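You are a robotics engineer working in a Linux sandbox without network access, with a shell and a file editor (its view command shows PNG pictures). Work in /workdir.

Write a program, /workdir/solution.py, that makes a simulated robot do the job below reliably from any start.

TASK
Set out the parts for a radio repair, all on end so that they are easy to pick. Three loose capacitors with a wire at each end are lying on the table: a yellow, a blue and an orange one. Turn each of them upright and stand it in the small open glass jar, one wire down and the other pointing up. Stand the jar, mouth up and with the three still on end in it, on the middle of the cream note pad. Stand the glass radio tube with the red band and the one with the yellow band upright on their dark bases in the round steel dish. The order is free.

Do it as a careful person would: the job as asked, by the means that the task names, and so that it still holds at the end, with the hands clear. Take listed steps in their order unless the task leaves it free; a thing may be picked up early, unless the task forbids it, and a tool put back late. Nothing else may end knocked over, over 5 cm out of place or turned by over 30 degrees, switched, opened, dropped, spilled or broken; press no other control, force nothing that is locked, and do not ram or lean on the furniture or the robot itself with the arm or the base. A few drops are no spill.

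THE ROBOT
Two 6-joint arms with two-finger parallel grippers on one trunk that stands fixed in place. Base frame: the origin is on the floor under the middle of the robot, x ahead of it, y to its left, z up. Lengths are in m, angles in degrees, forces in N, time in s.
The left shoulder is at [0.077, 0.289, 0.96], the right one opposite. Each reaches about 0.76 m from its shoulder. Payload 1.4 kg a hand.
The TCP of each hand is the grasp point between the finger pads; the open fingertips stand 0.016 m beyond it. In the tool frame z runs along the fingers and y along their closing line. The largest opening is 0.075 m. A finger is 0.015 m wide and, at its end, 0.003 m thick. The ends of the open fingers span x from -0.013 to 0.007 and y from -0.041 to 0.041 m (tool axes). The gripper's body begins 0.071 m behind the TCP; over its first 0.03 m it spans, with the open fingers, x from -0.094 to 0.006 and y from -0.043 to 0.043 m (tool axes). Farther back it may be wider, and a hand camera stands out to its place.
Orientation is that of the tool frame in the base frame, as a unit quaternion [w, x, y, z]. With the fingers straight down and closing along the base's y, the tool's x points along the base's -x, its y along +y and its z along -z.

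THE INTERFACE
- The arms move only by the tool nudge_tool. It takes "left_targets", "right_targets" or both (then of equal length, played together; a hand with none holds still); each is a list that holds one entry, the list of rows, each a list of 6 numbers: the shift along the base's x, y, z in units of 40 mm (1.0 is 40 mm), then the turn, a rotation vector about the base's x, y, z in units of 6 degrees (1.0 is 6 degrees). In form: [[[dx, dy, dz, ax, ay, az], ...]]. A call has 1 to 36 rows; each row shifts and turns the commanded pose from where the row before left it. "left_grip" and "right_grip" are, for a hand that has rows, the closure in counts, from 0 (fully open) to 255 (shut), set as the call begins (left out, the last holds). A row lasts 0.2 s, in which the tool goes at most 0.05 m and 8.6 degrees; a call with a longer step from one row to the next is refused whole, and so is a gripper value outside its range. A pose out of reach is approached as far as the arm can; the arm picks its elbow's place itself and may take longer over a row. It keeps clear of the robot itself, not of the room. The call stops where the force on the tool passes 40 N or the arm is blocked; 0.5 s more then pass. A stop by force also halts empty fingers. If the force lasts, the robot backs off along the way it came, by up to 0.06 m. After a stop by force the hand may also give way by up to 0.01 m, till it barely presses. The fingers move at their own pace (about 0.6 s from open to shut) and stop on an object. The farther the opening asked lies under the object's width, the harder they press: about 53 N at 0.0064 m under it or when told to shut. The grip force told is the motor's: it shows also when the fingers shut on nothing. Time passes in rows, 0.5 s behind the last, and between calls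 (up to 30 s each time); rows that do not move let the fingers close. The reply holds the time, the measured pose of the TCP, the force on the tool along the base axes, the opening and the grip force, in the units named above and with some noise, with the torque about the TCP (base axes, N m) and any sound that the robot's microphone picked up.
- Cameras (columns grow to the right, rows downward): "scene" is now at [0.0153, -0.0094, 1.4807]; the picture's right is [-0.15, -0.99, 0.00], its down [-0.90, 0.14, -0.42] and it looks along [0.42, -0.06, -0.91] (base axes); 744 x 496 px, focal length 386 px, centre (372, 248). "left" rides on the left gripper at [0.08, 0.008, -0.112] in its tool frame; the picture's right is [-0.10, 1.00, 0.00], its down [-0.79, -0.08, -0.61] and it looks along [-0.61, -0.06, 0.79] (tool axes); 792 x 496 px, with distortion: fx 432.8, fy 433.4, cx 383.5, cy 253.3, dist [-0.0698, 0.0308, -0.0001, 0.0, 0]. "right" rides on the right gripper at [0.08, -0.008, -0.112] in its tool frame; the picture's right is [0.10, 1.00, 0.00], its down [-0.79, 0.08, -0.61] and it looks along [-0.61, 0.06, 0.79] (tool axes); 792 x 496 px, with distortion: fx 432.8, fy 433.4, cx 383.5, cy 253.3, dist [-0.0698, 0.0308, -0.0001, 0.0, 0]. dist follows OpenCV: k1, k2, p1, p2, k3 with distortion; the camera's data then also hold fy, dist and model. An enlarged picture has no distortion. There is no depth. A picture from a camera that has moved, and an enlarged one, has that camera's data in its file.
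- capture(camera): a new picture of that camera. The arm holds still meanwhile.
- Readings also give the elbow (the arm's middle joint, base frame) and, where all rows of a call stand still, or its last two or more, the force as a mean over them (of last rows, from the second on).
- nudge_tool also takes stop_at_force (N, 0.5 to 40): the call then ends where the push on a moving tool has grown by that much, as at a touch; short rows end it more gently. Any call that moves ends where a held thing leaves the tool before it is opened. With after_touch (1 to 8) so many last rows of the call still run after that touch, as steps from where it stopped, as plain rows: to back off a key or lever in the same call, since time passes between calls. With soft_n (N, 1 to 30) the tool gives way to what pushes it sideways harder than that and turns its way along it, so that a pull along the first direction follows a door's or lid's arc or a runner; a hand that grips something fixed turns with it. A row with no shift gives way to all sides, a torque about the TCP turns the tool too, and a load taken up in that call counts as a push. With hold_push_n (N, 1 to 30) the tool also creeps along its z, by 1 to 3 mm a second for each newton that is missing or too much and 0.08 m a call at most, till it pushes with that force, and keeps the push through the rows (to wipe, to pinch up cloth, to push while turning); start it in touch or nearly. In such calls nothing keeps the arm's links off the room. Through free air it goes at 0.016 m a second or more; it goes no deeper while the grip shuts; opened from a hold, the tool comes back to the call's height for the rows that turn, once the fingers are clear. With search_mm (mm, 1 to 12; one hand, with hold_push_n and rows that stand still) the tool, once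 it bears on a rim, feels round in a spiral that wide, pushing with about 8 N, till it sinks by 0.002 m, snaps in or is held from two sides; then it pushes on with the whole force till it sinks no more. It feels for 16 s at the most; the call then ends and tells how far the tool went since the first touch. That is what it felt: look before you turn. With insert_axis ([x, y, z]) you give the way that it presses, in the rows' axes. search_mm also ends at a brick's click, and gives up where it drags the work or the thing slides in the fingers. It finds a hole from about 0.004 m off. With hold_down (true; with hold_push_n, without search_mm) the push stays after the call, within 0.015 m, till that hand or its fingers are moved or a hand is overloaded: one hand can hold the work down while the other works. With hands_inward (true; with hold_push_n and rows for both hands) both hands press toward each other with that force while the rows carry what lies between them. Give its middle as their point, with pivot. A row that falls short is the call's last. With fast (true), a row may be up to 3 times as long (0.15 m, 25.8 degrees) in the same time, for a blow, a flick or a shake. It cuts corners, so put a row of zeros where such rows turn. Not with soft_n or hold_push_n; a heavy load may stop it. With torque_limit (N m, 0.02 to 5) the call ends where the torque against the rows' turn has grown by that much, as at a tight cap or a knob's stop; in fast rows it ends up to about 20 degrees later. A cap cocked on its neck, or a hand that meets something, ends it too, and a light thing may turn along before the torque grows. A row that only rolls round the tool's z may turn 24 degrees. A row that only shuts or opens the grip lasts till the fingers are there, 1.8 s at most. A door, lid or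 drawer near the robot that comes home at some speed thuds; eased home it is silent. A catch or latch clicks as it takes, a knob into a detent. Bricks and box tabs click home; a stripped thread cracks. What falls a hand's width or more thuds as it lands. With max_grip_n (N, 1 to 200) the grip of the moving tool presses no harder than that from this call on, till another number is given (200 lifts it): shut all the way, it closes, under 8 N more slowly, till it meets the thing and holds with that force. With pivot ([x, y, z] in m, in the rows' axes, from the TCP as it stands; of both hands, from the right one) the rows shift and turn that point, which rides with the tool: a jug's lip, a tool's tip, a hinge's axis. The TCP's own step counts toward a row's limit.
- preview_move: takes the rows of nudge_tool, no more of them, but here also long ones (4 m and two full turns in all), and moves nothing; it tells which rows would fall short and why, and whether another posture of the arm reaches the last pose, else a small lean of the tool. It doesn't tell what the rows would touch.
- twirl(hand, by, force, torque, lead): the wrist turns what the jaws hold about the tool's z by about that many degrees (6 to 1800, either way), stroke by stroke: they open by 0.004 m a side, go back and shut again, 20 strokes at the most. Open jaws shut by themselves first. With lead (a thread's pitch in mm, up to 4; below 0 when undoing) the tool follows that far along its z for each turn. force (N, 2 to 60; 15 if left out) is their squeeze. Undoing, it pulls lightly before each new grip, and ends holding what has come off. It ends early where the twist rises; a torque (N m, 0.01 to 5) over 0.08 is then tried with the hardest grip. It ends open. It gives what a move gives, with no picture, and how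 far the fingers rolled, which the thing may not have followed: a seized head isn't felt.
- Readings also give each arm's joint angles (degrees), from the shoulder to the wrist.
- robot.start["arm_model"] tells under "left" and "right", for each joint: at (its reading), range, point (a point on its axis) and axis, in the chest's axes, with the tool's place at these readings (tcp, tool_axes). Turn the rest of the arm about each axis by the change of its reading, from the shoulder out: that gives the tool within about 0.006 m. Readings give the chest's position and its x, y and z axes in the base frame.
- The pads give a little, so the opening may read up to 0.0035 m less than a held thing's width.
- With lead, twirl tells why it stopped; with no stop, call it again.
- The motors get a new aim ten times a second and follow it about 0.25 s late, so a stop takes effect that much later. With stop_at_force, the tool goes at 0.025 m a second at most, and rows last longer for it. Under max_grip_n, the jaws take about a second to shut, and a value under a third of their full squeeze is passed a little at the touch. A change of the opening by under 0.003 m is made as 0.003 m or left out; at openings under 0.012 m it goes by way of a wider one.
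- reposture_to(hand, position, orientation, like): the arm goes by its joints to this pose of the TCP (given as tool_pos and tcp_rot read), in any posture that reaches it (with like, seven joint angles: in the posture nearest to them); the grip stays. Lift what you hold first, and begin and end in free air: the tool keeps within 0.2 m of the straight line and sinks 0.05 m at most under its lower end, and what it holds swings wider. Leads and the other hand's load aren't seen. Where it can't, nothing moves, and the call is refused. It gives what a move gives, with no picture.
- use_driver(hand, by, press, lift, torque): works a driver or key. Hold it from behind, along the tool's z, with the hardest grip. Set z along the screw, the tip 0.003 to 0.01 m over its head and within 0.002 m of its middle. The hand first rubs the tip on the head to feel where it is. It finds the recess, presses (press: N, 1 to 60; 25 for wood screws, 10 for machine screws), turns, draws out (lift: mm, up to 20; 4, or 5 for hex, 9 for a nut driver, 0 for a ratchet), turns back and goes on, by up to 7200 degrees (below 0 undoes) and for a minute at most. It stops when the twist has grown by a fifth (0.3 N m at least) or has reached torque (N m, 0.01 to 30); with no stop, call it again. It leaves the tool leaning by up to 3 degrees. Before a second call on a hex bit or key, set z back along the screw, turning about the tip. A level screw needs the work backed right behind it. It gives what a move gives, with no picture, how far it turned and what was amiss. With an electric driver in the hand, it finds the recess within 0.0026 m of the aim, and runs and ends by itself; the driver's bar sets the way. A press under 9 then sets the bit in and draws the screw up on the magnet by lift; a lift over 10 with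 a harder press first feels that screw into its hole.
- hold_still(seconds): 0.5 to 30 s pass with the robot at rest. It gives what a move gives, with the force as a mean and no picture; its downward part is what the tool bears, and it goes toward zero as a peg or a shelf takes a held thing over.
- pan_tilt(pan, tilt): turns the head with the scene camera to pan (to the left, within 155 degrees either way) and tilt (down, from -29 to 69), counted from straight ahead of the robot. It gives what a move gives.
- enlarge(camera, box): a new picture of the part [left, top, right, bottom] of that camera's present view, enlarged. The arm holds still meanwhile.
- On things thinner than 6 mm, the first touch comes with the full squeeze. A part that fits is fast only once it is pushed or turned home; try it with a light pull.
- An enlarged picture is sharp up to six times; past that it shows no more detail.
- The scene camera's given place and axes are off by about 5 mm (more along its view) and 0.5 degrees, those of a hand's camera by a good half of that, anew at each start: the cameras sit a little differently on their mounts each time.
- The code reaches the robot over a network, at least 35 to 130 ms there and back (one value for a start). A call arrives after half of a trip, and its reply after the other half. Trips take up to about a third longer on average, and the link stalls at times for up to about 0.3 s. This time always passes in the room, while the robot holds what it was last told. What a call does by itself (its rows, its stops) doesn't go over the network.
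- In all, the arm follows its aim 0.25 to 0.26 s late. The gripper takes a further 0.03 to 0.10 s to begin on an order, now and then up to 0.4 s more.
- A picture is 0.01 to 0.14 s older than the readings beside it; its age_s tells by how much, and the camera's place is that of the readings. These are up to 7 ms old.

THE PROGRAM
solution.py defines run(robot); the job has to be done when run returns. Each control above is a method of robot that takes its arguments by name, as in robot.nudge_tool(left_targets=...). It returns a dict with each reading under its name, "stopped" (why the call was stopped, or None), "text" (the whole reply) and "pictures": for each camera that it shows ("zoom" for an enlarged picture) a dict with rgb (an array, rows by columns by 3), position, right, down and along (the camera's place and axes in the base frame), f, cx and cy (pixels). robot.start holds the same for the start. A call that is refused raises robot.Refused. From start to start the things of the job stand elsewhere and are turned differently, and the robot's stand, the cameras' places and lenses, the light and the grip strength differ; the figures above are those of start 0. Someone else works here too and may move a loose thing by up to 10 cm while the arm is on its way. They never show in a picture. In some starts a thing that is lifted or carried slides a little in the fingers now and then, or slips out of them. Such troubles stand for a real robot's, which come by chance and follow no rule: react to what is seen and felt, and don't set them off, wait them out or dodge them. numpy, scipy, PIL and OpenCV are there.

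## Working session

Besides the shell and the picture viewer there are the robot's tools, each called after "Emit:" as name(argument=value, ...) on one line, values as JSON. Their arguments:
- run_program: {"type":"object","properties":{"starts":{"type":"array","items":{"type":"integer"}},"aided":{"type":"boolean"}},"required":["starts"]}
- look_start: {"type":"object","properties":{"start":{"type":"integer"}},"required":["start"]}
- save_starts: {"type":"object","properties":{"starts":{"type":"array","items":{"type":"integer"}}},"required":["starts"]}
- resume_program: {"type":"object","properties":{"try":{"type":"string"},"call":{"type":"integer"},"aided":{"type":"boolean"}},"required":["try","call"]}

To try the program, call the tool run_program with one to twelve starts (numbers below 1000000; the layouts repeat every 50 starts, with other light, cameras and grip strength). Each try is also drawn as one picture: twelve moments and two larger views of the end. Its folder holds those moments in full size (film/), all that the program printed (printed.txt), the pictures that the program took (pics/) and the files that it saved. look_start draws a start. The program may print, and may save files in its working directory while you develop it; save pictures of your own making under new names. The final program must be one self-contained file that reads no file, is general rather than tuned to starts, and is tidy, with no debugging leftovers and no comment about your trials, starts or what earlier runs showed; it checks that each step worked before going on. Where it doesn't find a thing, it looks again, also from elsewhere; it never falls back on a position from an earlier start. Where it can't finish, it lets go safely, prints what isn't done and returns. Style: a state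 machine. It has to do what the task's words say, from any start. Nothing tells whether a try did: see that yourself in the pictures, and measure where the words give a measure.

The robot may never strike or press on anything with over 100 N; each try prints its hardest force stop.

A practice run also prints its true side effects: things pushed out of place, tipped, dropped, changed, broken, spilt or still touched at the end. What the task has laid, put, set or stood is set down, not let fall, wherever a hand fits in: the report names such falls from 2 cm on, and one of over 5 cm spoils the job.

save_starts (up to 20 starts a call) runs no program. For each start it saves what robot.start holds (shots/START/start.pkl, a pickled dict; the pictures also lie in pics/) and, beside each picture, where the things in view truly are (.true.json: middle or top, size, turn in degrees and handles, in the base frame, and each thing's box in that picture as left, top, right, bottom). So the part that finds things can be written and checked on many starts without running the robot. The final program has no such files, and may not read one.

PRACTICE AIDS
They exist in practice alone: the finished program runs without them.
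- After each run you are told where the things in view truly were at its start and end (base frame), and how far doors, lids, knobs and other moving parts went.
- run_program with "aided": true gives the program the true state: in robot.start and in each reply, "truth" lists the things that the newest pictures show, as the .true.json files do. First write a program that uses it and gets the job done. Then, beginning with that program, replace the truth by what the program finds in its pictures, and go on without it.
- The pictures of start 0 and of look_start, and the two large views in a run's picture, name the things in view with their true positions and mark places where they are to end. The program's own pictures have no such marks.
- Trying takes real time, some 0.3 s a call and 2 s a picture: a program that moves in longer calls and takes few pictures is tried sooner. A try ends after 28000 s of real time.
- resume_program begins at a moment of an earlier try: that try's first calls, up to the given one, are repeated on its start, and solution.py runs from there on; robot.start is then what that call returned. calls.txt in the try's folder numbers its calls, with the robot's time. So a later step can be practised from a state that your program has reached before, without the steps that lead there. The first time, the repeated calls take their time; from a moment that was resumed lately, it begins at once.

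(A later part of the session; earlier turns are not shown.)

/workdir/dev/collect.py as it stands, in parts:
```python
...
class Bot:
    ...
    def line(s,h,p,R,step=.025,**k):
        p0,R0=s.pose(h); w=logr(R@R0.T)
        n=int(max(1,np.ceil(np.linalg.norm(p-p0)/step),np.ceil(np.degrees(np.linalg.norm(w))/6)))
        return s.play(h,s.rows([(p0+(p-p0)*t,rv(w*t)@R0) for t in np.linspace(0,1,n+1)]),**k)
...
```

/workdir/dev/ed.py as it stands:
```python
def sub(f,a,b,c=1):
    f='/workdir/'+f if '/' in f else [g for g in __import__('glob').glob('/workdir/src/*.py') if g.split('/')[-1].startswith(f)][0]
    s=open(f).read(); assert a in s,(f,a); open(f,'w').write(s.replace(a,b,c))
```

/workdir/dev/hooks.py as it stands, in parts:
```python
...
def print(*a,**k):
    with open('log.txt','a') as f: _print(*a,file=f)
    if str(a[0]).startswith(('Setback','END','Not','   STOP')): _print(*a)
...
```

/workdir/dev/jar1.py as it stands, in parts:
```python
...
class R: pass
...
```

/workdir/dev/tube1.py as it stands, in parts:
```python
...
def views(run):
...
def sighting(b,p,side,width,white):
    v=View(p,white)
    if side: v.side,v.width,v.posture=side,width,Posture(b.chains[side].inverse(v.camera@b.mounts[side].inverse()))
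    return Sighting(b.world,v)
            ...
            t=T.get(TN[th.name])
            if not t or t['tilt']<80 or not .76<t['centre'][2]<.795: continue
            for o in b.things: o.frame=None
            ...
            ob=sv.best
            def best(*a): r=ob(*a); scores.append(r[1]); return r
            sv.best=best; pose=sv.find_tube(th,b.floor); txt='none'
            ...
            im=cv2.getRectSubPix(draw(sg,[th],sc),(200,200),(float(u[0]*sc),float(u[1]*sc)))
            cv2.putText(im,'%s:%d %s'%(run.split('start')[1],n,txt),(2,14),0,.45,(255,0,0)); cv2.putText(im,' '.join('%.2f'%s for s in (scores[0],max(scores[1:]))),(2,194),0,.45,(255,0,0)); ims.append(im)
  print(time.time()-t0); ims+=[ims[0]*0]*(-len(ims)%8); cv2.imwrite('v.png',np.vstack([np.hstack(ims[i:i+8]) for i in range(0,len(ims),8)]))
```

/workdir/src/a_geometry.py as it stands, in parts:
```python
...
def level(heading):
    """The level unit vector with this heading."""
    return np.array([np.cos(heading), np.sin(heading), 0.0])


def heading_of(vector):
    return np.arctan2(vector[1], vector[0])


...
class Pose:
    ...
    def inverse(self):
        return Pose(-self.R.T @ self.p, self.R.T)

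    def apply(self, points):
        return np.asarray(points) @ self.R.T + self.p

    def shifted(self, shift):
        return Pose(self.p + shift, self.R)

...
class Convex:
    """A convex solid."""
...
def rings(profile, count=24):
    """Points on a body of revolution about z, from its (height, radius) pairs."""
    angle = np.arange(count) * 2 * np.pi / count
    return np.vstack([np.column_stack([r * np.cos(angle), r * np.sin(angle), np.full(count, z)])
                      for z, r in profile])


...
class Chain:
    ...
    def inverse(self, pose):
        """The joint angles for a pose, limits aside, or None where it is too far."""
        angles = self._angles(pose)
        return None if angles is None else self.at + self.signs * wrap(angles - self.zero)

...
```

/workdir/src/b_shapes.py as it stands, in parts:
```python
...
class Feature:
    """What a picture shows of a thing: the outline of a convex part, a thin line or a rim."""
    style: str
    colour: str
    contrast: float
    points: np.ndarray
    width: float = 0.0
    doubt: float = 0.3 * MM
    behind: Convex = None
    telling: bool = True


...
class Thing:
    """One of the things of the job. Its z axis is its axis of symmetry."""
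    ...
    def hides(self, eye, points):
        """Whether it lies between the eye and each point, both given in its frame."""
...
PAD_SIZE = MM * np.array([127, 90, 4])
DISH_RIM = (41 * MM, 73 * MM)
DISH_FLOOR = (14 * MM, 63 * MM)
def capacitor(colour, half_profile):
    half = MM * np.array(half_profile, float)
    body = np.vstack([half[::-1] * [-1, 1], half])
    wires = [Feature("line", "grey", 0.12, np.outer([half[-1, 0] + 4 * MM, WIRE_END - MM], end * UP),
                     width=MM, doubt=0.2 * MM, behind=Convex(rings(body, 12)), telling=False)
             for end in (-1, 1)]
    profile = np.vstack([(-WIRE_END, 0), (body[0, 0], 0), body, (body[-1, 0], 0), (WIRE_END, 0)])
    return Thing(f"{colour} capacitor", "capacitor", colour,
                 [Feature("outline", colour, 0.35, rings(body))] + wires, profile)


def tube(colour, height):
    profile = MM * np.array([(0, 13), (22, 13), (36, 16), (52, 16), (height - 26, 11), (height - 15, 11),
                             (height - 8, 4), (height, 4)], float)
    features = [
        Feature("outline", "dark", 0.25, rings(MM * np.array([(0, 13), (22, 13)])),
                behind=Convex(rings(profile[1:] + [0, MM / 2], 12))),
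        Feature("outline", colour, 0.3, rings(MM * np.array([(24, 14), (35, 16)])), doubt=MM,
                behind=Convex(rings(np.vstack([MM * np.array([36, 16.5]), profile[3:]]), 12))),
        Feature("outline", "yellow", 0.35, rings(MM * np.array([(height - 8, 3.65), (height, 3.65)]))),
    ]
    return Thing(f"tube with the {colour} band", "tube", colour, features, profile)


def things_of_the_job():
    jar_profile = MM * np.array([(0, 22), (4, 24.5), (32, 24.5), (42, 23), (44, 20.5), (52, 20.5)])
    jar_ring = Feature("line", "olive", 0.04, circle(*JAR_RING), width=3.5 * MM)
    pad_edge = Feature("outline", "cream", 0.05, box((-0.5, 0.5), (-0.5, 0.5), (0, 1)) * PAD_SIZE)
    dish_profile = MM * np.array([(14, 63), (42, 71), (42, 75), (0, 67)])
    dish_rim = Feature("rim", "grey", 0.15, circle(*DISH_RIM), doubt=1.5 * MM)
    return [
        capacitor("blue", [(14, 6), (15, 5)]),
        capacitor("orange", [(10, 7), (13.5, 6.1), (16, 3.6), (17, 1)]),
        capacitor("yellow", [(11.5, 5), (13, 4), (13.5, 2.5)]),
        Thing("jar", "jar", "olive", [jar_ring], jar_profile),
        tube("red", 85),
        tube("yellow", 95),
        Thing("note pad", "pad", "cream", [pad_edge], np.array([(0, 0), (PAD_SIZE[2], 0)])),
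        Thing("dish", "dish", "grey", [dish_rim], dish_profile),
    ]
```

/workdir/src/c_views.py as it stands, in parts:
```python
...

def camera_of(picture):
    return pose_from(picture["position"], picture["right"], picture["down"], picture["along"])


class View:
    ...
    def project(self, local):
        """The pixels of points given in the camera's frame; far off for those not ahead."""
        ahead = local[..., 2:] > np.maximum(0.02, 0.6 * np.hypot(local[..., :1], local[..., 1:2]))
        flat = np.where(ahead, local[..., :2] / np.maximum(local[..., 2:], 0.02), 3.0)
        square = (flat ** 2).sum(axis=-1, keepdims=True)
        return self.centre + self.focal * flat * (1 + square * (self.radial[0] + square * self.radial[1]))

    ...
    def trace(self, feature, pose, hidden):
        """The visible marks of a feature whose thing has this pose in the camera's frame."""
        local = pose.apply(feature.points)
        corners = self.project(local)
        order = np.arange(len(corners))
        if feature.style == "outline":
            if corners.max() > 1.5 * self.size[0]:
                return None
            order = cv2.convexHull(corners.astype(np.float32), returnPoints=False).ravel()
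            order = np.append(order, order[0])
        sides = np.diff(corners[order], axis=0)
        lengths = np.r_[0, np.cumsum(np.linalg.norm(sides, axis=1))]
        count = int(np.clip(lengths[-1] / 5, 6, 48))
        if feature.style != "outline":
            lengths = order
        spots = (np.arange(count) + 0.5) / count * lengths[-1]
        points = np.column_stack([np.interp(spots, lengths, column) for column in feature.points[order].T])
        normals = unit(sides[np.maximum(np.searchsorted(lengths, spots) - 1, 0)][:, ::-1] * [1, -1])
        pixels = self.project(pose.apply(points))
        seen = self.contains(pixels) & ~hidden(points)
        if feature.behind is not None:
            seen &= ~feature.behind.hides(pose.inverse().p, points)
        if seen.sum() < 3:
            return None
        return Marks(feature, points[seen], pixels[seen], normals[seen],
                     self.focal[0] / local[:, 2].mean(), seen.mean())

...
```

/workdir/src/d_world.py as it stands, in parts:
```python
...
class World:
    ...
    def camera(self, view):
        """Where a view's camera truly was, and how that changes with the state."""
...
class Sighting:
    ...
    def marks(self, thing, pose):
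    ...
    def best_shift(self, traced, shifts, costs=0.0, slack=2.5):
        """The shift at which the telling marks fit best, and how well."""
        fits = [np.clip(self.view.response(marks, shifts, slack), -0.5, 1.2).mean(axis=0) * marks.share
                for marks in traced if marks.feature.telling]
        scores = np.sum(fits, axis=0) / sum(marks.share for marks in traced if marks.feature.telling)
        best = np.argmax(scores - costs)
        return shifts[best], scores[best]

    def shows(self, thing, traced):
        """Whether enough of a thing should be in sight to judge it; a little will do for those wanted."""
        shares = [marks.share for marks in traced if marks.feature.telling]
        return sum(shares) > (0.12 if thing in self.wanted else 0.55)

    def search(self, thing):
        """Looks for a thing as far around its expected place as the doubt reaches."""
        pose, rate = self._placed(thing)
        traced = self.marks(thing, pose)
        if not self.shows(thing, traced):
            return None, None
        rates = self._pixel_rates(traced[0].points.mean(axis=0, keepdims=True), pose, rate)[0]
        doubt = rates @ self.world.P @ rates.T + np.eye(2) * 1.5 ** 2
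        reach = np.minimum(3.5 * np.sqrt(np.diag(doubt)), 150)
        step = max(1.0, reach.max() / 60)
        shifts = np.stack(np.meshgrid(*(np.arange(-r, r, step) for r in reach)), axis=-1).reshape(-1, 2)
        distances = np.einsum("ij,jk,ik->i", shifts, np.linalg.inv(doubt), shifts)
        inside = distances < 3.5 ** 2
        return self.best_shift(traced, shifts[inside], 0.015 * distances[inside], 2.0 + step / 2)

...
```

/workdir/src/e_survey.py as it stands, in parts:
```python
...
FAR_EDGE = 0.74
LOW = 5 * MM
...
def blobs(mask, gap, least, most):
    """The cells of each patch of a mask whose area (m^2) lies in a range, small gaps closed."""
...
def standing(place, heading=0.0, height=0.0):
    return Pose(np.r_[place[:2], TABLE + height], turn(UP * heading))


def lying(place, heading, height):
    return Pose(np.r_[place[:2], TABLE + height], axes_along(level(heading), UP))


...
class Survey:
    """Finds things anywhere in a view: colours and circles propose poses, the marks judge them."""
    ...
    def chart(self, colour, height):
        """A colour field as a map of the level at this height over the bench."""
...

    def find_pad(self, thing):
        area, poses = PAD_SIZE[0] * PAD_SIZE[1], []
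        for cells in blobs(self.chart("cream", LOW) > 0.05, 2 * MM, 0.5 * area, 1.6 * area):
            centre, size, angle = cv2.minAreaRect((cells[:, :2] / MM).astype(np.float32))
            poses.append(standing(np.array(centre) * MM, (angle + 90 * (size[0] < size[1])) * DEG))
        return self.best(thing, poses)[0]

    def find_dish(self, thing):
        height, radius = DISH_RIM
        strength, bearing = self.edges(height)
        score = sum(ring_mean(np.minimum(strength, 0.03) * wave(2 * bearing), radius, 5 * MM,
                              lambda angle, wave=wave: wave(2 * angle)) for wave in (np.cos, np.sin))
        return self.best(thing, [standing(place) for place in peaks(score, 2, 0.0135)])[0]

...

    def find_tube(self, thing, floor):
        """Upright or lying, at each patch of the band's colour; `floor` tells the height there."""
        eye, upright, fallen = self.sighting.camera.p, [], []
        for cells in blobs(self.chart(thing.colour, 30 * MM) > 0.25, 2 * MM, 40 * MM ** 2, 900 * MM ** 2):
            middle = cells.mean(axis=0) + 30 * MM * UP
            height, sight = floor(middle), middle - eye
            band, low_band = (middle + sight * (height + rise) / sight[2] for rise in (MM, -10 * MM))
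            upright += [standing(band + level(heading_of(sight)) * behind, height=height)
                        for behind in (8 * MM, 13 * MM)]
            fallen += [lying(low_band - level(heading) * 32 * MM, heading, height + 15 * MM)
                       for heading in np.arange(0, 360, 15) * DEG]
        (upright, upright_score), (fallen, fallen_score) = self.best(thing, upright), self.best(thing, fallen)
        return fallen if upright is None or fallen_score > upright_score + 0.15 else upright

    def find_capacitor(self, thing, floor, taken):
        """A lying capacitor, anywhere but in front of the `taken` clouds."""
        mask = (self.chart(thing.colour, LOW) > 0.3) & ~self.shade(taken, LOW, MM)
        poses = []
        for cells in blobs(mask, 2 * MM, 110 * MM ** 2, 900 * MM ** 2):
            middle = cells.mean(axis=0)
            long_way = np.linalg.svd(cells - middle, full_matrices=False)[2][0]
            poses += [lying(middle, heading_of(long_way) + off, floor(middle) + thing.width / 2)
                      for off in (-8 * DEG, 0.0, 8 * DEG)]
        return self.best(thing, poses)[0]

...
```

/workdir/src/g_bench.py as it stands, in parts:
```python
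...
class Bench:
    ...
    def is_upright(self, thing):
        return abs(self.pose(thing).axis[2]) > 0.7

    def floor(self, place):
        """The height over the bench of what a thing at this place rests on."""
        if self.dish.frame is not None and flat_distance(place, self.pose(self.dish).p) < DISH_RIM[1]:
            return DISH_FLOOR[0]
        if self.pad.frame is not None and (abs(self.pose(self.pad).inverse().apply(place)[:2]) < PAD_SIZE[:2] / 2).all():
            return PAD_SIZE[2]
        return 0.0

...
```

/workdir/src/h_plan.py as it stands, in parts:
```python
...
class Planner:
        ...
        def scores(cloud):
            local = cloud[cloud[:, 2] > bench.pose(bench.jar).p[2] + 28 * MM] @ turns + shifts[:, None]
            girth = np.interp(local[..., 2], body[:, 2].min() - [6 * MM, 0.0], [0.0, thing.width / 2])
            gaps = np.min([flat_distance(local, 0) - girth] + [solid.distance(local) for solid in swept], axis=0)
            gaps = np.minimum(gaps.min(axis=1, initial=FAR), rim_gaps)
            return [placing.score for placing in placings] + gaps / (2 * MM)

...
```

View /workdir/v.png

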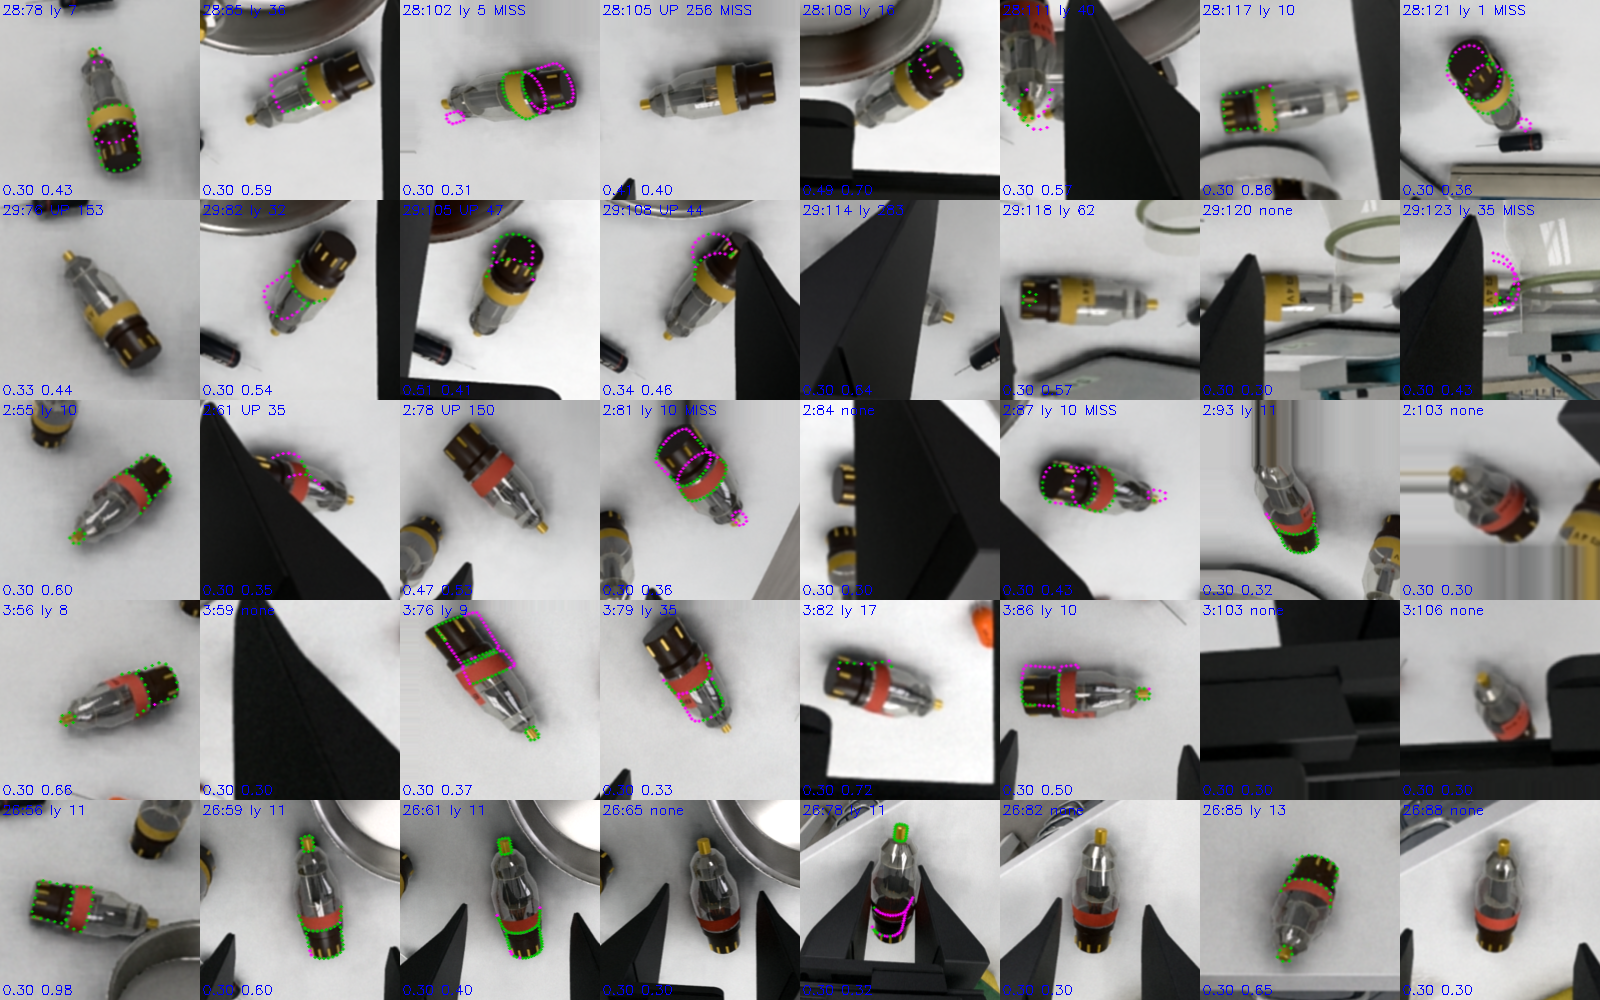

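```bash
cd /workdir && cat > /tmp/m.py <<'E'
import sys
exec(open('/workdir/dev/tube1.py').read().split("if __name__")[0])
ims=[]
for run,ns,k in ((28,(105,117),1),(29,(118,),1),(2,(78,),0),(26,(56,61),0)):
    for n,b,p,side,width,white,T in views('runs/019_start%d'%run):
        if n not in ns: continue
        th=b.tubes[k]; t=T[TN[th.name]]; sg=sighting(b,p,side,width,white); c=np.array(t['centre']); print(run,n,t, sg.camera.p-c)
        a=np.radians(t['yaw']); g=np.arange(-.07,.07,.00025)
        P=c+g[None,:,None]*level(a+np.pi/2)+g[160:400,None,None]*level(a)
        px=sg.view.project(sg.camera.inverse().apply(P)).astype(np.float32)
        im=cv2.remap(p['rgb'][...,::-1].astype(np.uint8),px,None,cv2.INTER_CUBIC)
        for x in range(0,560,40): cv2.line(im,(x,0),(x,12),(255,0,255),1); cv2.line(im,(x,115),(x,125),(255,0,255),1)
        ims.append(im)
cv2.imwrite('v.png',cv2.resize(np.vstack([np.hstack(ims[i:i+2]) for i in range(0,6,2)]),None,fx=1.4,fy=1.4))
E
python /tmp/m.py
```

```text
28 105 {'name': 'four-volt radio tube', 'centre': [0.529, -0.187, 0.776], 'size': [0.032, 0.032, 0.095], 'yaw': 96.0, 'tilt': 90, 'foot_top_z': [0.758, 0.794]} [-0.  -0.1  0.2]
28 117 {'name': 'four-volt radio tube', 'centre': [0.529, -0.187, 0.776], 'size': [0.032, 0.032, 0.095], 'yaw': 96.0, 'tilt': 90, 'foot_top_z': [0.758, 0.794]} [-0.   0.4  0.2]
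29 118 {'name': 'four-volt radio tube', 'centre': [0.536, -0.298, 0.776], 'size': [0.032, 0.032, 0.095], 'yaw': 114.0, 'tilt': 90, 'foot_top_z': [0.756, 0.796]} [-0.2  0.4  0.2]
2 78 {'name': 'six-volt radio tube', 'centre': [0.42, -0.172, 0.776], 'size': [0.032, 0.032, 0.085], 'yaw': -139.0, 'tilt': 90, 'foot_top_z': [0.758, 0.794]} [-0.  -0.1  0.2]
26 56 {'name': 'six-volt radio tube', 'centre': [0.528, -0.272, 0.776], 'size': [0.032, 0.032, 0.085], 'yaw': -14.0, 'tilt': 90, 'foot_top_z': [0.754, 0.798]} [-0.5  0.3  0.7]
26 61 {'name': 'six-volt radio tube', 'centre': [0.528, -0.272, 0.776], 'size': [0.032, 0.032, 0.085], 'yaw': -14.0, 'tilt': 90, 'foot_top_z': [0.754, 0.798]} [-0.  -0.1  0.2]
```

View /workdir/v.png

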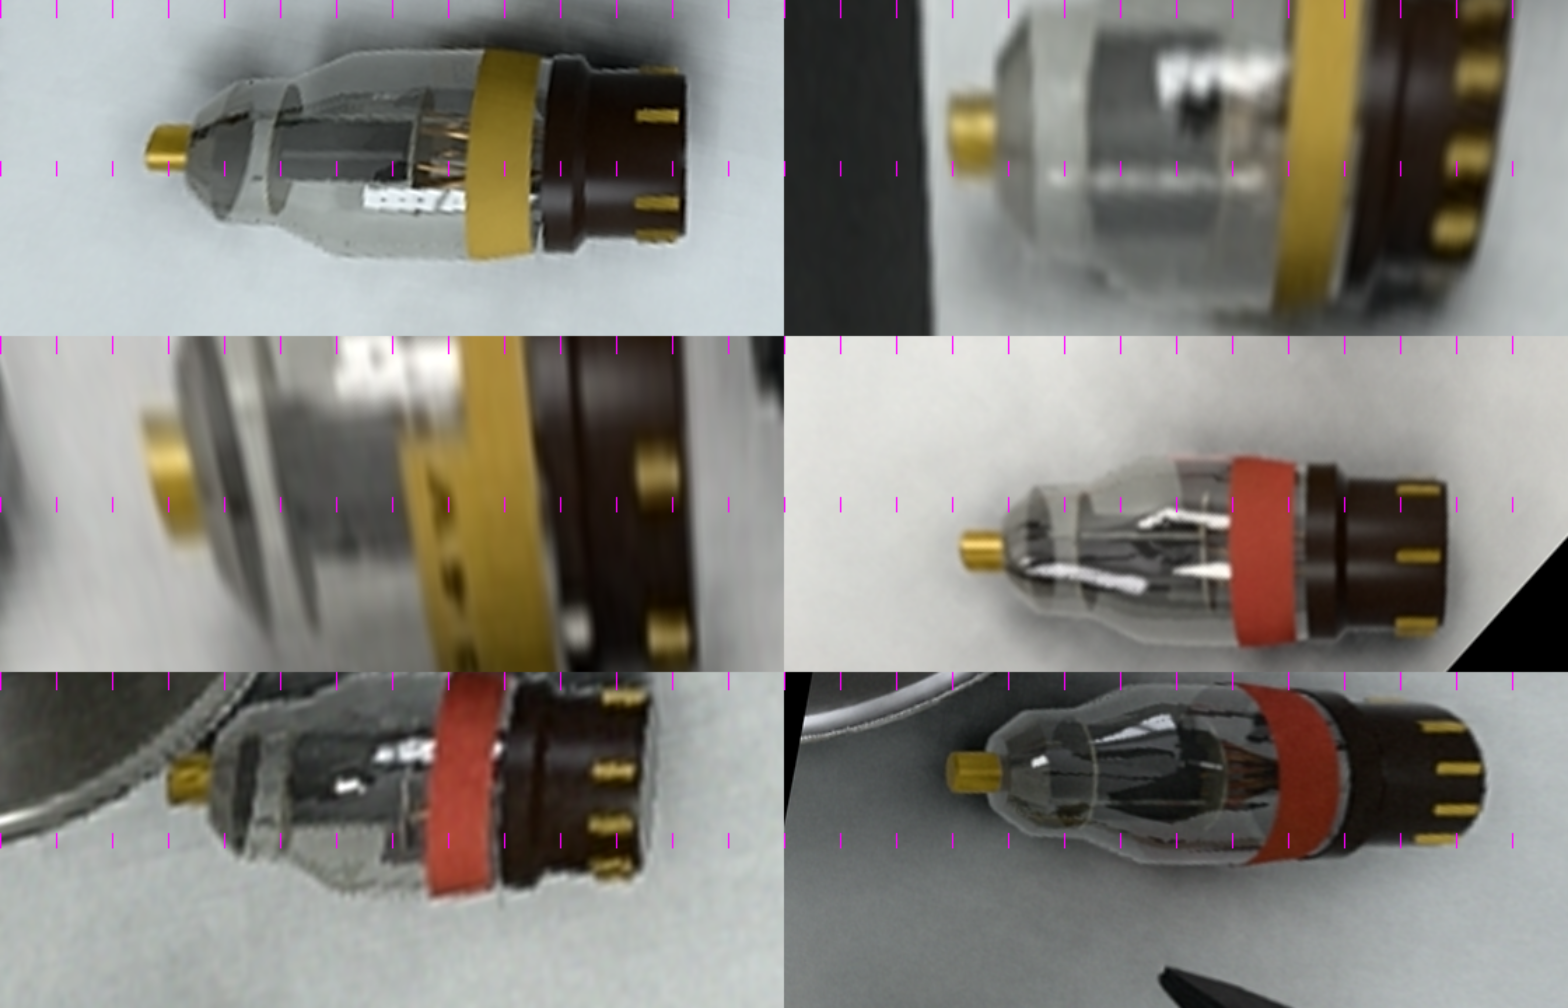

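```bash
cd /workdir && cp -r src /tmp/src_019 && cat > /tmp/e.py <<'E'
exec(open('dev/ed.py').read())
s=open('src/b_shapes.py').read()
a=s.index('def tube('); b=s.index('def things_of_the_job')
s=s[:a]+'''def tube(colour, height):
    base = MM * np.array([(0, 13.2), (18, 13.2), (19, 15.2), (24.5, 15.2)])
    band = MM * np.array([(26.5, 16), (37.5, 16.2)])
    bulb = MM * np.array([(38.5, 16.5), (52, 16), (height - 26, 11), (height - 15, 11), (height - 8, 4)])
    cap = MM * np.array([(height - 7.5, 3.65), (height, 3.65)])

    def solid(*parts):
        return Convex(rings(np.vstack(parts), 12))

    features = [
        Feature("outline", "dark", 0.25, rings(base), doubt=0.5 * MM, behind=(solid(band, bulb),)),
        Feature("outline", colour, 0.3, rings(band), doubt=MM, behind=(solid(bulb), solid(base))),
        Feature("outline", "yellow", 0.35, rings(cap), behind=(solid(bulb),)),
    ]
    return Thing(f"tube with the {colour} band", "tube", colour, features, np.vstack([base, band, bulb, cap]))


'''+s[b:]
open('src/b_shapes.py','w').write(s)
sub('b','behind: Convex = None','behind: tuple = ()')
sub('b','behind=Convex(rings(body, 12)), telling','behind=(Convex(rings(body, 12)),), telling')
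sub('c','''        if feature.behind is not None:
            seen &= ~feature.behind.hides(pose.inverse().p, points)
''','''        for solid in feature.behind:
            seen &= ~solid.hides(pose.inverse().p, points)
''')
s=open('src/e_survey.py').read()
a=s.index('    def best('); b=s.index('    def find_pad')
s=s[:a]+'''    def best(self, thing, poses, slack=1.8, least=None):
        """The pose that the picture bears out best, or None, and its score."""
        winner, top = None, least or self.SURE[thing.kind]
        for pose in poses:
            traced = self.sighting.marks(thing, pose)
            if pose.p[0] > FAR_EDGE or share_of(traced) < (1.2 if thing.kind == "tube" else 0.55):
                continue
            shift, score = self.sighting.best_shift(traced, self.SHIFTS * slack / 1.8, slack=slack)
            if score > top:
                way = self.sighting.camera.R[:, :2] @ shift / traced[0].scale
                sight = pose.p - self.sighting.camera.p
                winner, top = pose.shifted(way - sight * way[2] / sight[2]), score
        return winner, top

'''+s[b:]
a=s.index('    def find_tube('); b=s.index('    def find_capacitor')
s=s[:a]+'''    def _fallen_tube(self, thing, band):
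        """The lying pose, found coarse to fine, of a tube whose band has about this middle."""
        scale = self.view.focal[0] / np.linalg.norm(band - self.sighting.camera.p)
        heading = 0.0
        for offs, slack in ((range(0, 360, 12), 3.5 * MM * scale), (range(-12, 13, 3), 2 * MM * scale)):
            pose, _ = self.best(thing, [lying(band - level(way) * BAND_HEIGHT, way, band[2] - TABLE)
                                        for way in heading + np.array(offs) * DEG], slack, least=0.2)
            if pose is None:
                return []
            band, heading = pose.apply(UP * BAND_HEIGHT), heading_of(pose.axis)
        return [pose]

    def find_tube(self, thing, floor):
        """Upright or lying, at each patch of the band's colour; `floor` tells the height there."""
        eye, upright, fallen = self.sighting.camera.p, [], []
        for cells in blobs(self.chart(thing.colour, BAND_HEIGHT) > 0.25, 2 * MM, 40 * MM ** 2, 1200 * MM ** 2):
            middle = cells.mean(axis=0) + BAND_HEIGHT * UP
            height, sight = floor(middle), middle - eye
            upright += [standing(middle + sight * height / sight[2] + level(heading_of(sight)) * behind, height=height)
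                        for behind in (9 * MM, 14 * MM)]
            fallen += self._fallen_tube(thing, middle + sight * (height + thing.width / 2 - BAND_HEIGHT) / sight[2])
        (upright, upright_score), (fallen, fallen_score) = self.best(thing, upright), self.best(thing, fallen)
        return fallen if upright is None or fallen_score > upright_score + 0.15 else upright

'''+s[b:]
open('src/e_survey.py','w').write(s)
sub('b','DISH_RIM = (','BAND_HEIGHT = 32 * MM\nDISH_RIM = (')
sub('c','''def camera_of(picture):''','''def share_of(traced):
    """How much of a thing's telling features is in sight; each counts up to 1."""
    return sum(marks.share for marks in traced if marks.feature.telling)


def camera_of(picture):''')
sub('d','''        scores = np.sum(fits, axis=0) / sum(marks.share for marks in traced if marks.feature.telling)''','''        scores = np.sum(fits, axis=0) / share_of(traced)''')
s=open('src/d_world.py').read()
a=s.index('    def shows('); b=s.index('    def search(')
s=s[:a]+s[b:]
open('src/d_world.py','w').write(s)
sub('d','''        """Looks for a thing as far around its expected place as the doubt reaches."""''','''        """Looks for a thing as far around its expected place as the doubt reaches.

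        Too little of it in sight gives no verdict; of those wanted, a little will do.
        """''')
sub('d','if not self.shows(thing, traced):','if share_of(traced) < (0.12 if thing in self.wanted else 0.55):')
sub('dev/tube1.py',"def best(*a): r=ob(*a); scores.append(r[1]); return r","def best(*a,**k): r=ob(*a,**k); scores.append(r[1]); return r")
sub('dev/tube1.py',"(scores[0],max(scores[1:]))","scores[-2:]")
sub('dev/tube1.py',"t['tilt']<80 or not .76<t['centre'][2]<.795","(t['tilt']>0 or t['centre'][2]>.808 or n%3 if os.environ.get('UPR') else t['tilt']<80 or not .76<t['centre'][2]<.795)")
E
python /tmp/e.py; export OMP_NUM_THREADS=1 OPENBLAS_NUM_THREADS=1; python dev/tube1.py runs/019_start{28,29,2,3,26}
```

```text
31.920599937438965
```

View /workdir/v.png

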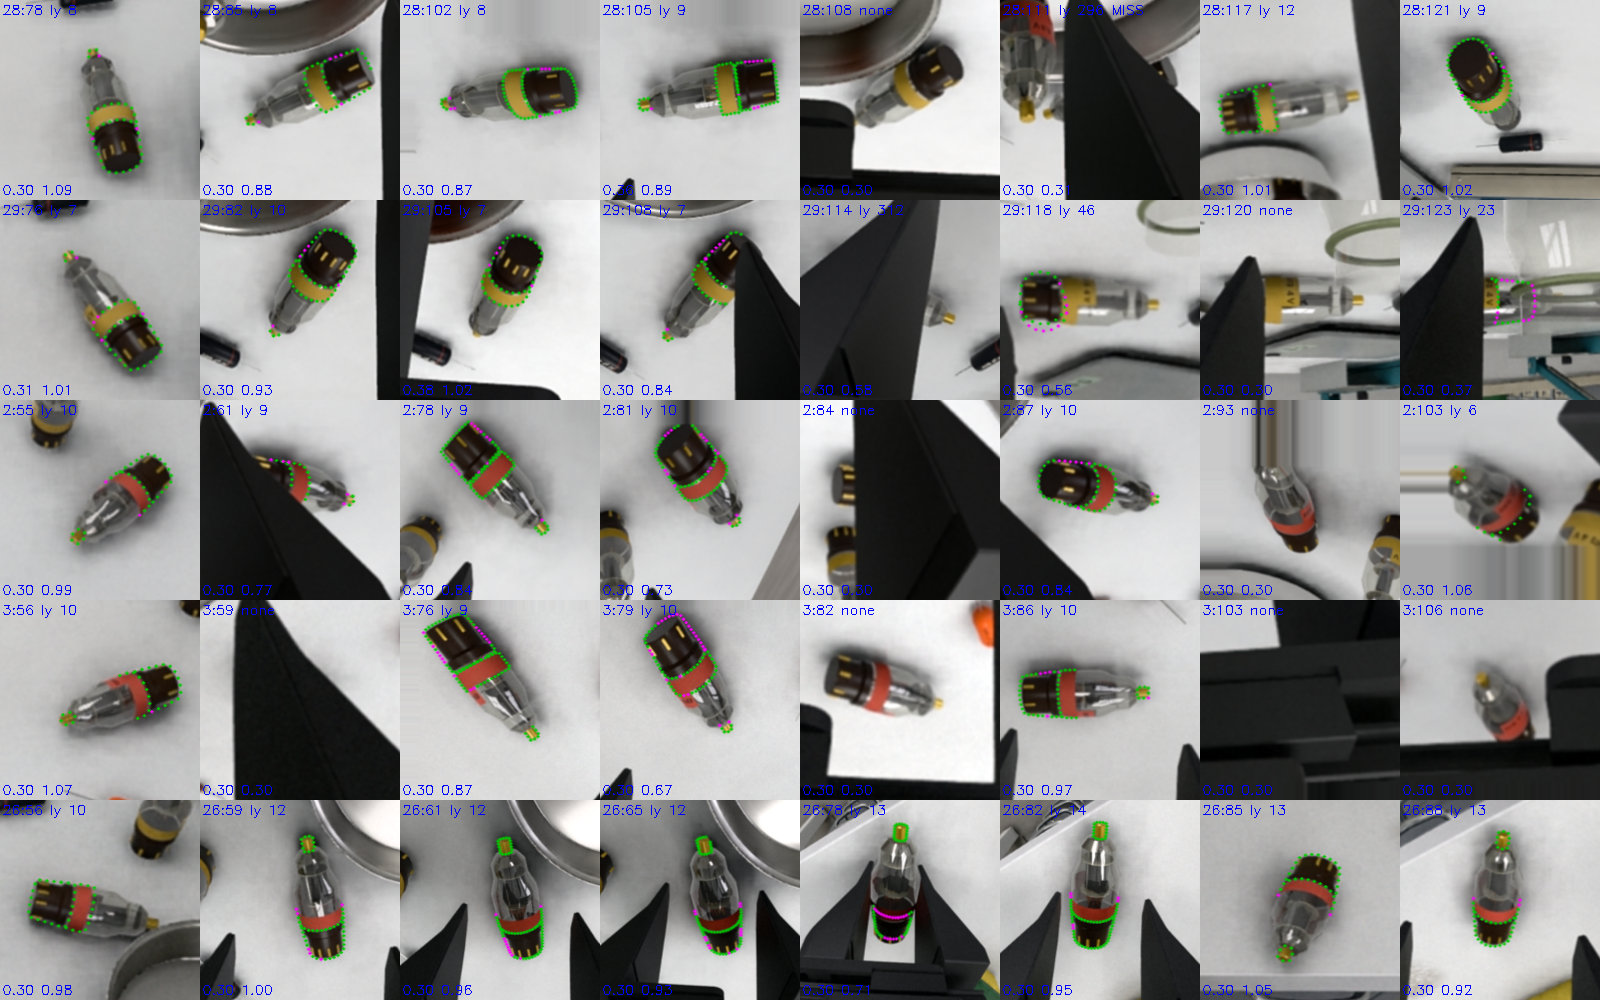

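```bash
cd /workdir && export OMP_NUM_THREADS=1 OPENBLAS_NUM_THREADS=1; cat > dev/surv1.py <<'E'
# first head survey of each run: scores and errors of what is found
import sys
exec(open('/workdir/dev/tube1.py').read().split("if __name__")[0])
S={}
for run in sys.argv[1:]:
    if not glob.glob(run+'/st/*.pkl'): continue
    heads=[x for x in views(run) if x[3] is None]
    for (n,b,p,side,width,white,T) in (heads[0],heads[-1]):
        for o in b.things: o.frame=o.holder=None
        sg=sighting(b,p,side,width,white); ob=Survey.best; last={}
        def best(s,th,*a,**k):
            r=ob(s,th,*a,**k)
            if not k and r[0] is not None: last[th]=max(last.get(th,0),r[1])
            return r
        Survey.best=best; t0=time.time(); b.search(sg,b.things); Survey.best=ob
        for th in b.things:
            key=(th.name,'first' if n<9 else 'last')
            if th.frame is None: print(run,n,'lost',th.name); continue
            c=np.array(T[TN[th.name]]['centre']); e=np.linalg.norm((b.pose(th).p-c)[:2])*1e3
            if e>20 or th.kind=='tube' and not b.is_upright(th): print(run,n,'WRONG',th.name,e)
            S.setdefault(key,[]).append(last[th])
for k,v in sorted(S.items()): print(k,np.round(np.percentile(v,[0,10,50]),2).tolist())
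print(time.time()-t0)
E
python dev/surv1.py runs/017_start* > /tmp/a.txt 2>&1 & python dev/surv1.py runs/018_start* > /tmp/b.txt 2>&1; wait; cat /tmp/a.txt /tmp/b.txt; UPR=1 python dev/tube1.py runs/018_start{18,20,22,23}
```

```text
runs/017_start10 214 lost blue capacitor
runs/017_start12 224 lost tube with the red band
runs/017_start13 220 lost blue capacitor
runs/017_start14 251 lost note pad
runs/017_start15 220 lost note pad
runs/017_start16 248 lost blue capacitor
runs/017_start16 248 lost tube with the red band
runs/017_start9 217 lost tube with the red band
('blue capacitor', 'first') [1.11, 1.12, 1.19]
('blue capacitor', 'last') [0.78, 0.89, 1.06]
('dish', 'first') [0.89, 0.91, 0.93]
('dish', 'last') [0.91, 0.96, 1.0]
('jar', 'first') [1.18, 1.18, 1.2]
('jar', 'last') [0.83, 0.84, 0.91]
('note pad', 'first') [1.2, 1.2, 1.2]
('note pad', 'last') [1.06, 1.08, 1.16]
('orange capacitor', 'first') [1.2, 1.2, 1.2]
('orange capacitor', 'last') [0.82, 0.84, 1.16]
('tube with the red band', 'first') [1.06, 1.06, 1.07]
('tube with the red band', 'last') [0.93, 0.93, 0.96]
('tube with the yellow band', 'first') [1.03, 1.05, 1.07]
('tube with the yellow band', 'last') [0.88, 0.89, 0.91]
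('yellow capacitor', 'first') [1.2, 1.2, 1.2]
('yellow capacitor', 'last') [0.81, 1.0, 1.11]
1.7109756469726562
runs/018_start19 213 lost tube with the red band
runs/018_start21 218 lost note pad
runs/018_start22 218 lost tube with the red band
runs/018_start24 238 lost orange capacitor
runs/018_start25 237 lost tube with the red band
runs/018_start25 237 lost note pad
('blue capacitor', 'first') [1.1, 1.11, 1.17]
('blue capacitor', 'last') [0.92, 0.97, 1.02]
('dish', 'first') [0.91, 0.92, 0.96]
('dish', 'last') [0.94, 0.95, 0.99]
('jar', 'first') [1.18, 1.19, 1.2]
('jar', 'last') [0.83, 0.85, 0.87]
('note pad', 'first') [1.2, 1.2, 1.2]
('note pad', 'last') [1.07, 1.08, 1.13]
('orange capacitor', 'first') [1.2, 1.2, 1.2]
('orange capacitor', 'last') [0.84, 0.84, 1.07]
('tube with the red band', 'first') [1.04, 1.04, 1.07]
('tube with the red band', 'last') [0.92, 0.92, 0.94]
('tube with the yellow band', 'first') [1.03, 1.04, 1.07]
('tube with the yellow band', 'last') [0.92, 0.92, 0.94]
('yellow capacitor', 'first') [1.2, 1.2, 1.2]
('yellow capacitor', 'last') [0.85, 0.92, 1.04]
1.8439960479736328
18.949661254882812
```

View /workdir/v.png

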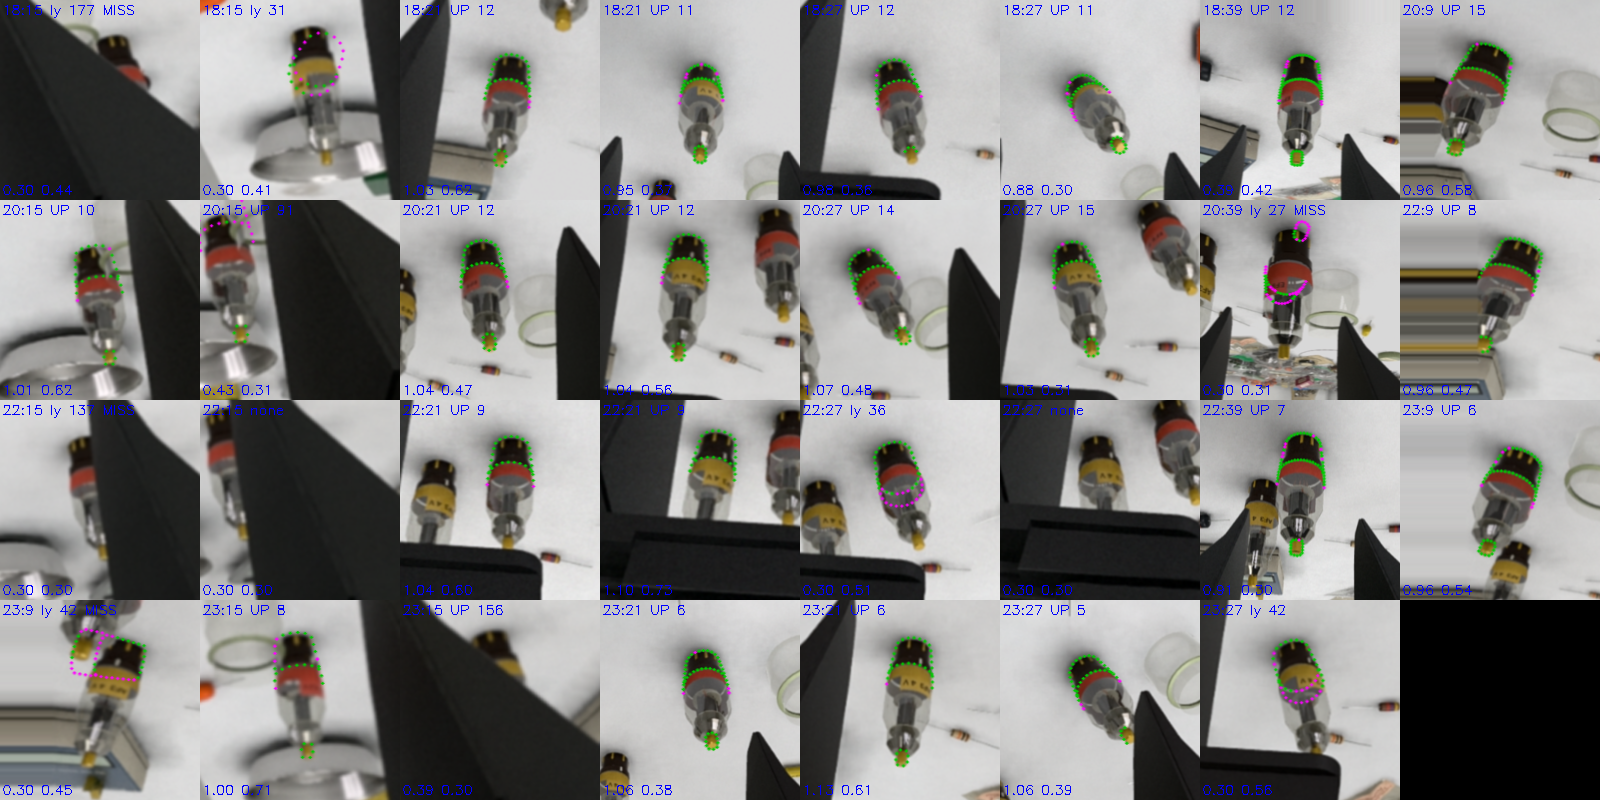

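```bash
cd /workdir && cat > /tmp/e.py <<'E'
exec(open('dev/ed.py').read())
s=open('src/e_survey.py').read()
a=s.index('    def find_tube('); b=s.index('    def find_capacitor')
s=s[:a]+'''    def _patches(self, colour, height, floor, least, most):
        """The middle of each patch of a colour that lies this high over its floor, and the sight to it."""
        for cells in blobs(self.chart(colour, height) > 0.25, 2 * MM, least, most):
            middle = cells.mean(axis=0) + height * UP
            sight = middle - self.sighting.camera.p
            yield middle + sight * floor(middle) / sight[2], sight

    def find_tube(self, thing, floor):
        """Upright or lying, at each patch of the colour of the band or of the cap."""
        upright, fallen, top = [], [], thing.profile[-1, 0] - 2 * MM
        for band, sight in self._patches(thing.colour, BAND_HEIGHT, floor, 40 * MM ** 2, 1200 * MM ** 2):
            upright += [standing(band + level(heading_of(sight)) * behind, height=floor(band))
                        for behind in (9 * MM, 14 * MM)]
            fallen += self._fallen_tube(thing, band + sight * (thing.width / 2 - BAND_HEIGHT) / sight[2])
        for cap, _ in self._patches("yellow", top, floor, 20 * MM ** 2, 200 * MM ** 2):
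            upright.append(standing(cap, height=floor(cap)))
        upright, upright_score = self.best(thing, upright)
        fallen, fallen_score = self.best(thing, fallen)
        return fallen if upright is None or fallen_score > upright_score + 0.15 else upright

'''+s[b:]
a=s.index('    def find_pad('); b=s.index('    def find_dish')
s=s[:a]+'''    def find_pad(self, thing):
        """At each cream patch of about its size, in its middle or with one corner in common."""
        area, poses = PAD_SIZE[0] * PAD_SIZE[1], []
        for cells in blobs(self.chart("cream", LOW) > 0.05, 2 * MM, 0.4 * area, 1.6 * area):
            centre, size, angle = cv2.minAreaRect((cells[:, :2] / MM).astype(np.float32))
            middle = standing(np.array(centre) * MM, (angle + 90 * (size[0] < size[1])) * DEG)
            spare = (np.array([max(size), min(size), 0]) * MM - PAD_SIZE) / 2
            poses += [middle.shifted(middle.R @ (spare * way)) for way in box((-1, 0, 1), (-1, 0, 1), (0,))]
        return self.best(thing, poses)[0]

'''+s[b:]
open('src/e_survey.py','w').write(s)
E
python /tmp/e.py; export OMP_NUM_THREADS=1 OPENBLAS_NUM_THREADS=1; python dev/surv1.py runs/017_start* > /tmp/a.txt 2>&1 & python dev/surv1.py runs/018_start* > /tmp/b.txt 2>&1; wait; grep -h "runs/\|tube\|pad\|Error" /tmp/a.txt /tmp/b.txt;  sed -n '/^177 t/,/^330/p' runs/019_start2/log.txt | cut -c1-130 | awk 'NR<26 || !/ look /' | head -90
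```

```text
runs/017_start10 214 lost blue capacitor
runs/017_start13 220 lost blue capacitor
runs/017_start16 248 lost blue capacitor
('note pad', 'first') [1.2, 1.2, 1.2]
('note pad', 'last') [1.06, 1.07, 1.13]
('tube with the red band', 'first') [1.06, 1.06, 1.08]
('tube with the red band', 'last') [0.93, 0.93, 0.97]
('tube with the yellow band', 'first') [1.03, 1.05, 1.07]
('tube with the yellow band', 'last') [0.88, 0.89, 0.92]
runs/018_start24 238 lost orange capacitor
('note pad', 'first') [1.2, 1.2, 1.2]
('note pad', 'last') [1.08, 1.08, 1.11]
('tube with the red band', 'first') [1.04, 1.04, 1.07]
('tube with the red band', 'last') [0.92, 0.93, 0.97]
('tube with the yellow band', 'first') [1.03, 1.04, 1.07]
('tube with the yellow band', 'last') [0.92, 0.93, 0.94]
177 t=370 approach tR right DETOUR h152 t45 l0
   180 look r found jar,tR,tY,dish tR(2.6 -3.5 -0.7) dish(-8.8 -12.2 0.1)
   182 look r found jar,tR,tY,dish tR(2.0 -3.0 -0.1) dish(-8.7 -12.2 0.1)
182 t=381 take
   184 look r found tR,tY,dish tR(1.7 -3.8 -0.1) dish(-8.5 -11.9 0.1)
     touch 187 [-0.1 -1.  -4. ]
   190 look r found tY,tR tR(-9.0 -9.4 1.3 tilt 89/90) dish(-8.4 -11.9 0.1)
190 t=395 carry w 30.8
     plan None h32 az0 rise20 s1.6
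   193 look r found tR tR(-12.1 -9.3 5.3 tilt 1/3)
193 t=407 set_down
   195 look r found tR tR(-12.8 -10.1 5.6 tilt 1/2)
     touch 196 [ 4.1 -2.2  6.4]
Setback: the tube with the red band came down on something.
196 t=411 recover
197 t=413 look_anew
   201 survey changed [] lost [] 
201 t=425 carry w 30.4
     plan None h33 az0 rise20 s1.6
   204 look r found tR tR(-11.9 -8.9 5.8 tilt 2/3)
204 t=437 set_down
   207 look r found tR tR(-12.2 -9.8 5.5 tilt 1/1)
     touch 208 [ 3.6 -2.   6.3]
Setback: the tube with the red band came down on something.
208 t=443 recover
209 t=445 look_anew
   213 survey changed [] lost [] 
213 t=457 carry w 30.4
     plan None h32 az0 rise20 s1.6
216 t=469 set_down
     touch 220 [ 4.1 -0.8  6.5]
Setback: the tube with the red band came down on something.
220 t=474 recover
221 t=477 look_anew
   225 survey changed [] lost [] 
225 t=488 carry w 30.4
     plan None h32 az0 rise20 s1.6
228 t=500 set_down
     touch 231 [2.5 1.1 6.2]
Setback: the tube with the red band came down on something.
231 t=504 recover
232 t=507 look_anew
   236 survey changed [] lost [] 
236 t=518 carry w 30.0
     plan None h32 az0 rise20 s1.6
239 t=530 set_down
     touch 242 [2.5 0.  6.3]
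Setback: the tube with the red band came down on something.
242 t=534 recover
243 t=537 look_anew
   247 survey changed [] lost [] 
247 t=548 carry w 30.0
     plan None h32 az0 rise20 s1.6
250 t=561 set_down
     touch 253 [ 2.5 -0.7  6.1]
Setback: the tube with the red band came down on something.
253 t=565 recover
254 t=567 put_back
     touch 266 [ -1.6  -0.8 -26. ]
266 t=594 withdraw
   271 survey changed ['tR'] lost [] tR(-3.8 -11.5 -1.0)
271 t=602 approach tR right direct h180 t46 l0
276 t=614 take
     touch 285 [-0.4 -1.  -3.9]
288 t=633 carry w 30.0
     plan dish h75 az0 rise45 s0.7
291 t=643 set_down
     touch 294 [1.7 2.4 0.6]
294 t=647 release
   300 survey changed [] lost [] 
300 t=656 approach tY right direct h20 t30 l0
305 t=666 take
311 t=677 carry w 30.4
     plan dish h-15 az0 rise45 s1.3
313 t=682 set_down
     touch 317 [-0.9 -0.5 -1.3]
317 t=688 release
   323 survey changed [] lost [] 
323 t=695 approach jar left direct h-37 t40 l0
328 t=706 take
337 t=720 carry w 47.1
     plan note pad h0 az0 rise20 s1.7
339 t=726 set_down
     touch 345 [ 2.5  0.3 -3. ]
345 t=734 release
   351 survey changed [] lost [] 
351 t=743 approach cO left direct h0 t40 l0
356 t=755 take
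     touch 361 [-1.  -0.8 -1.3]
364 t=768 carry w 12.9
```

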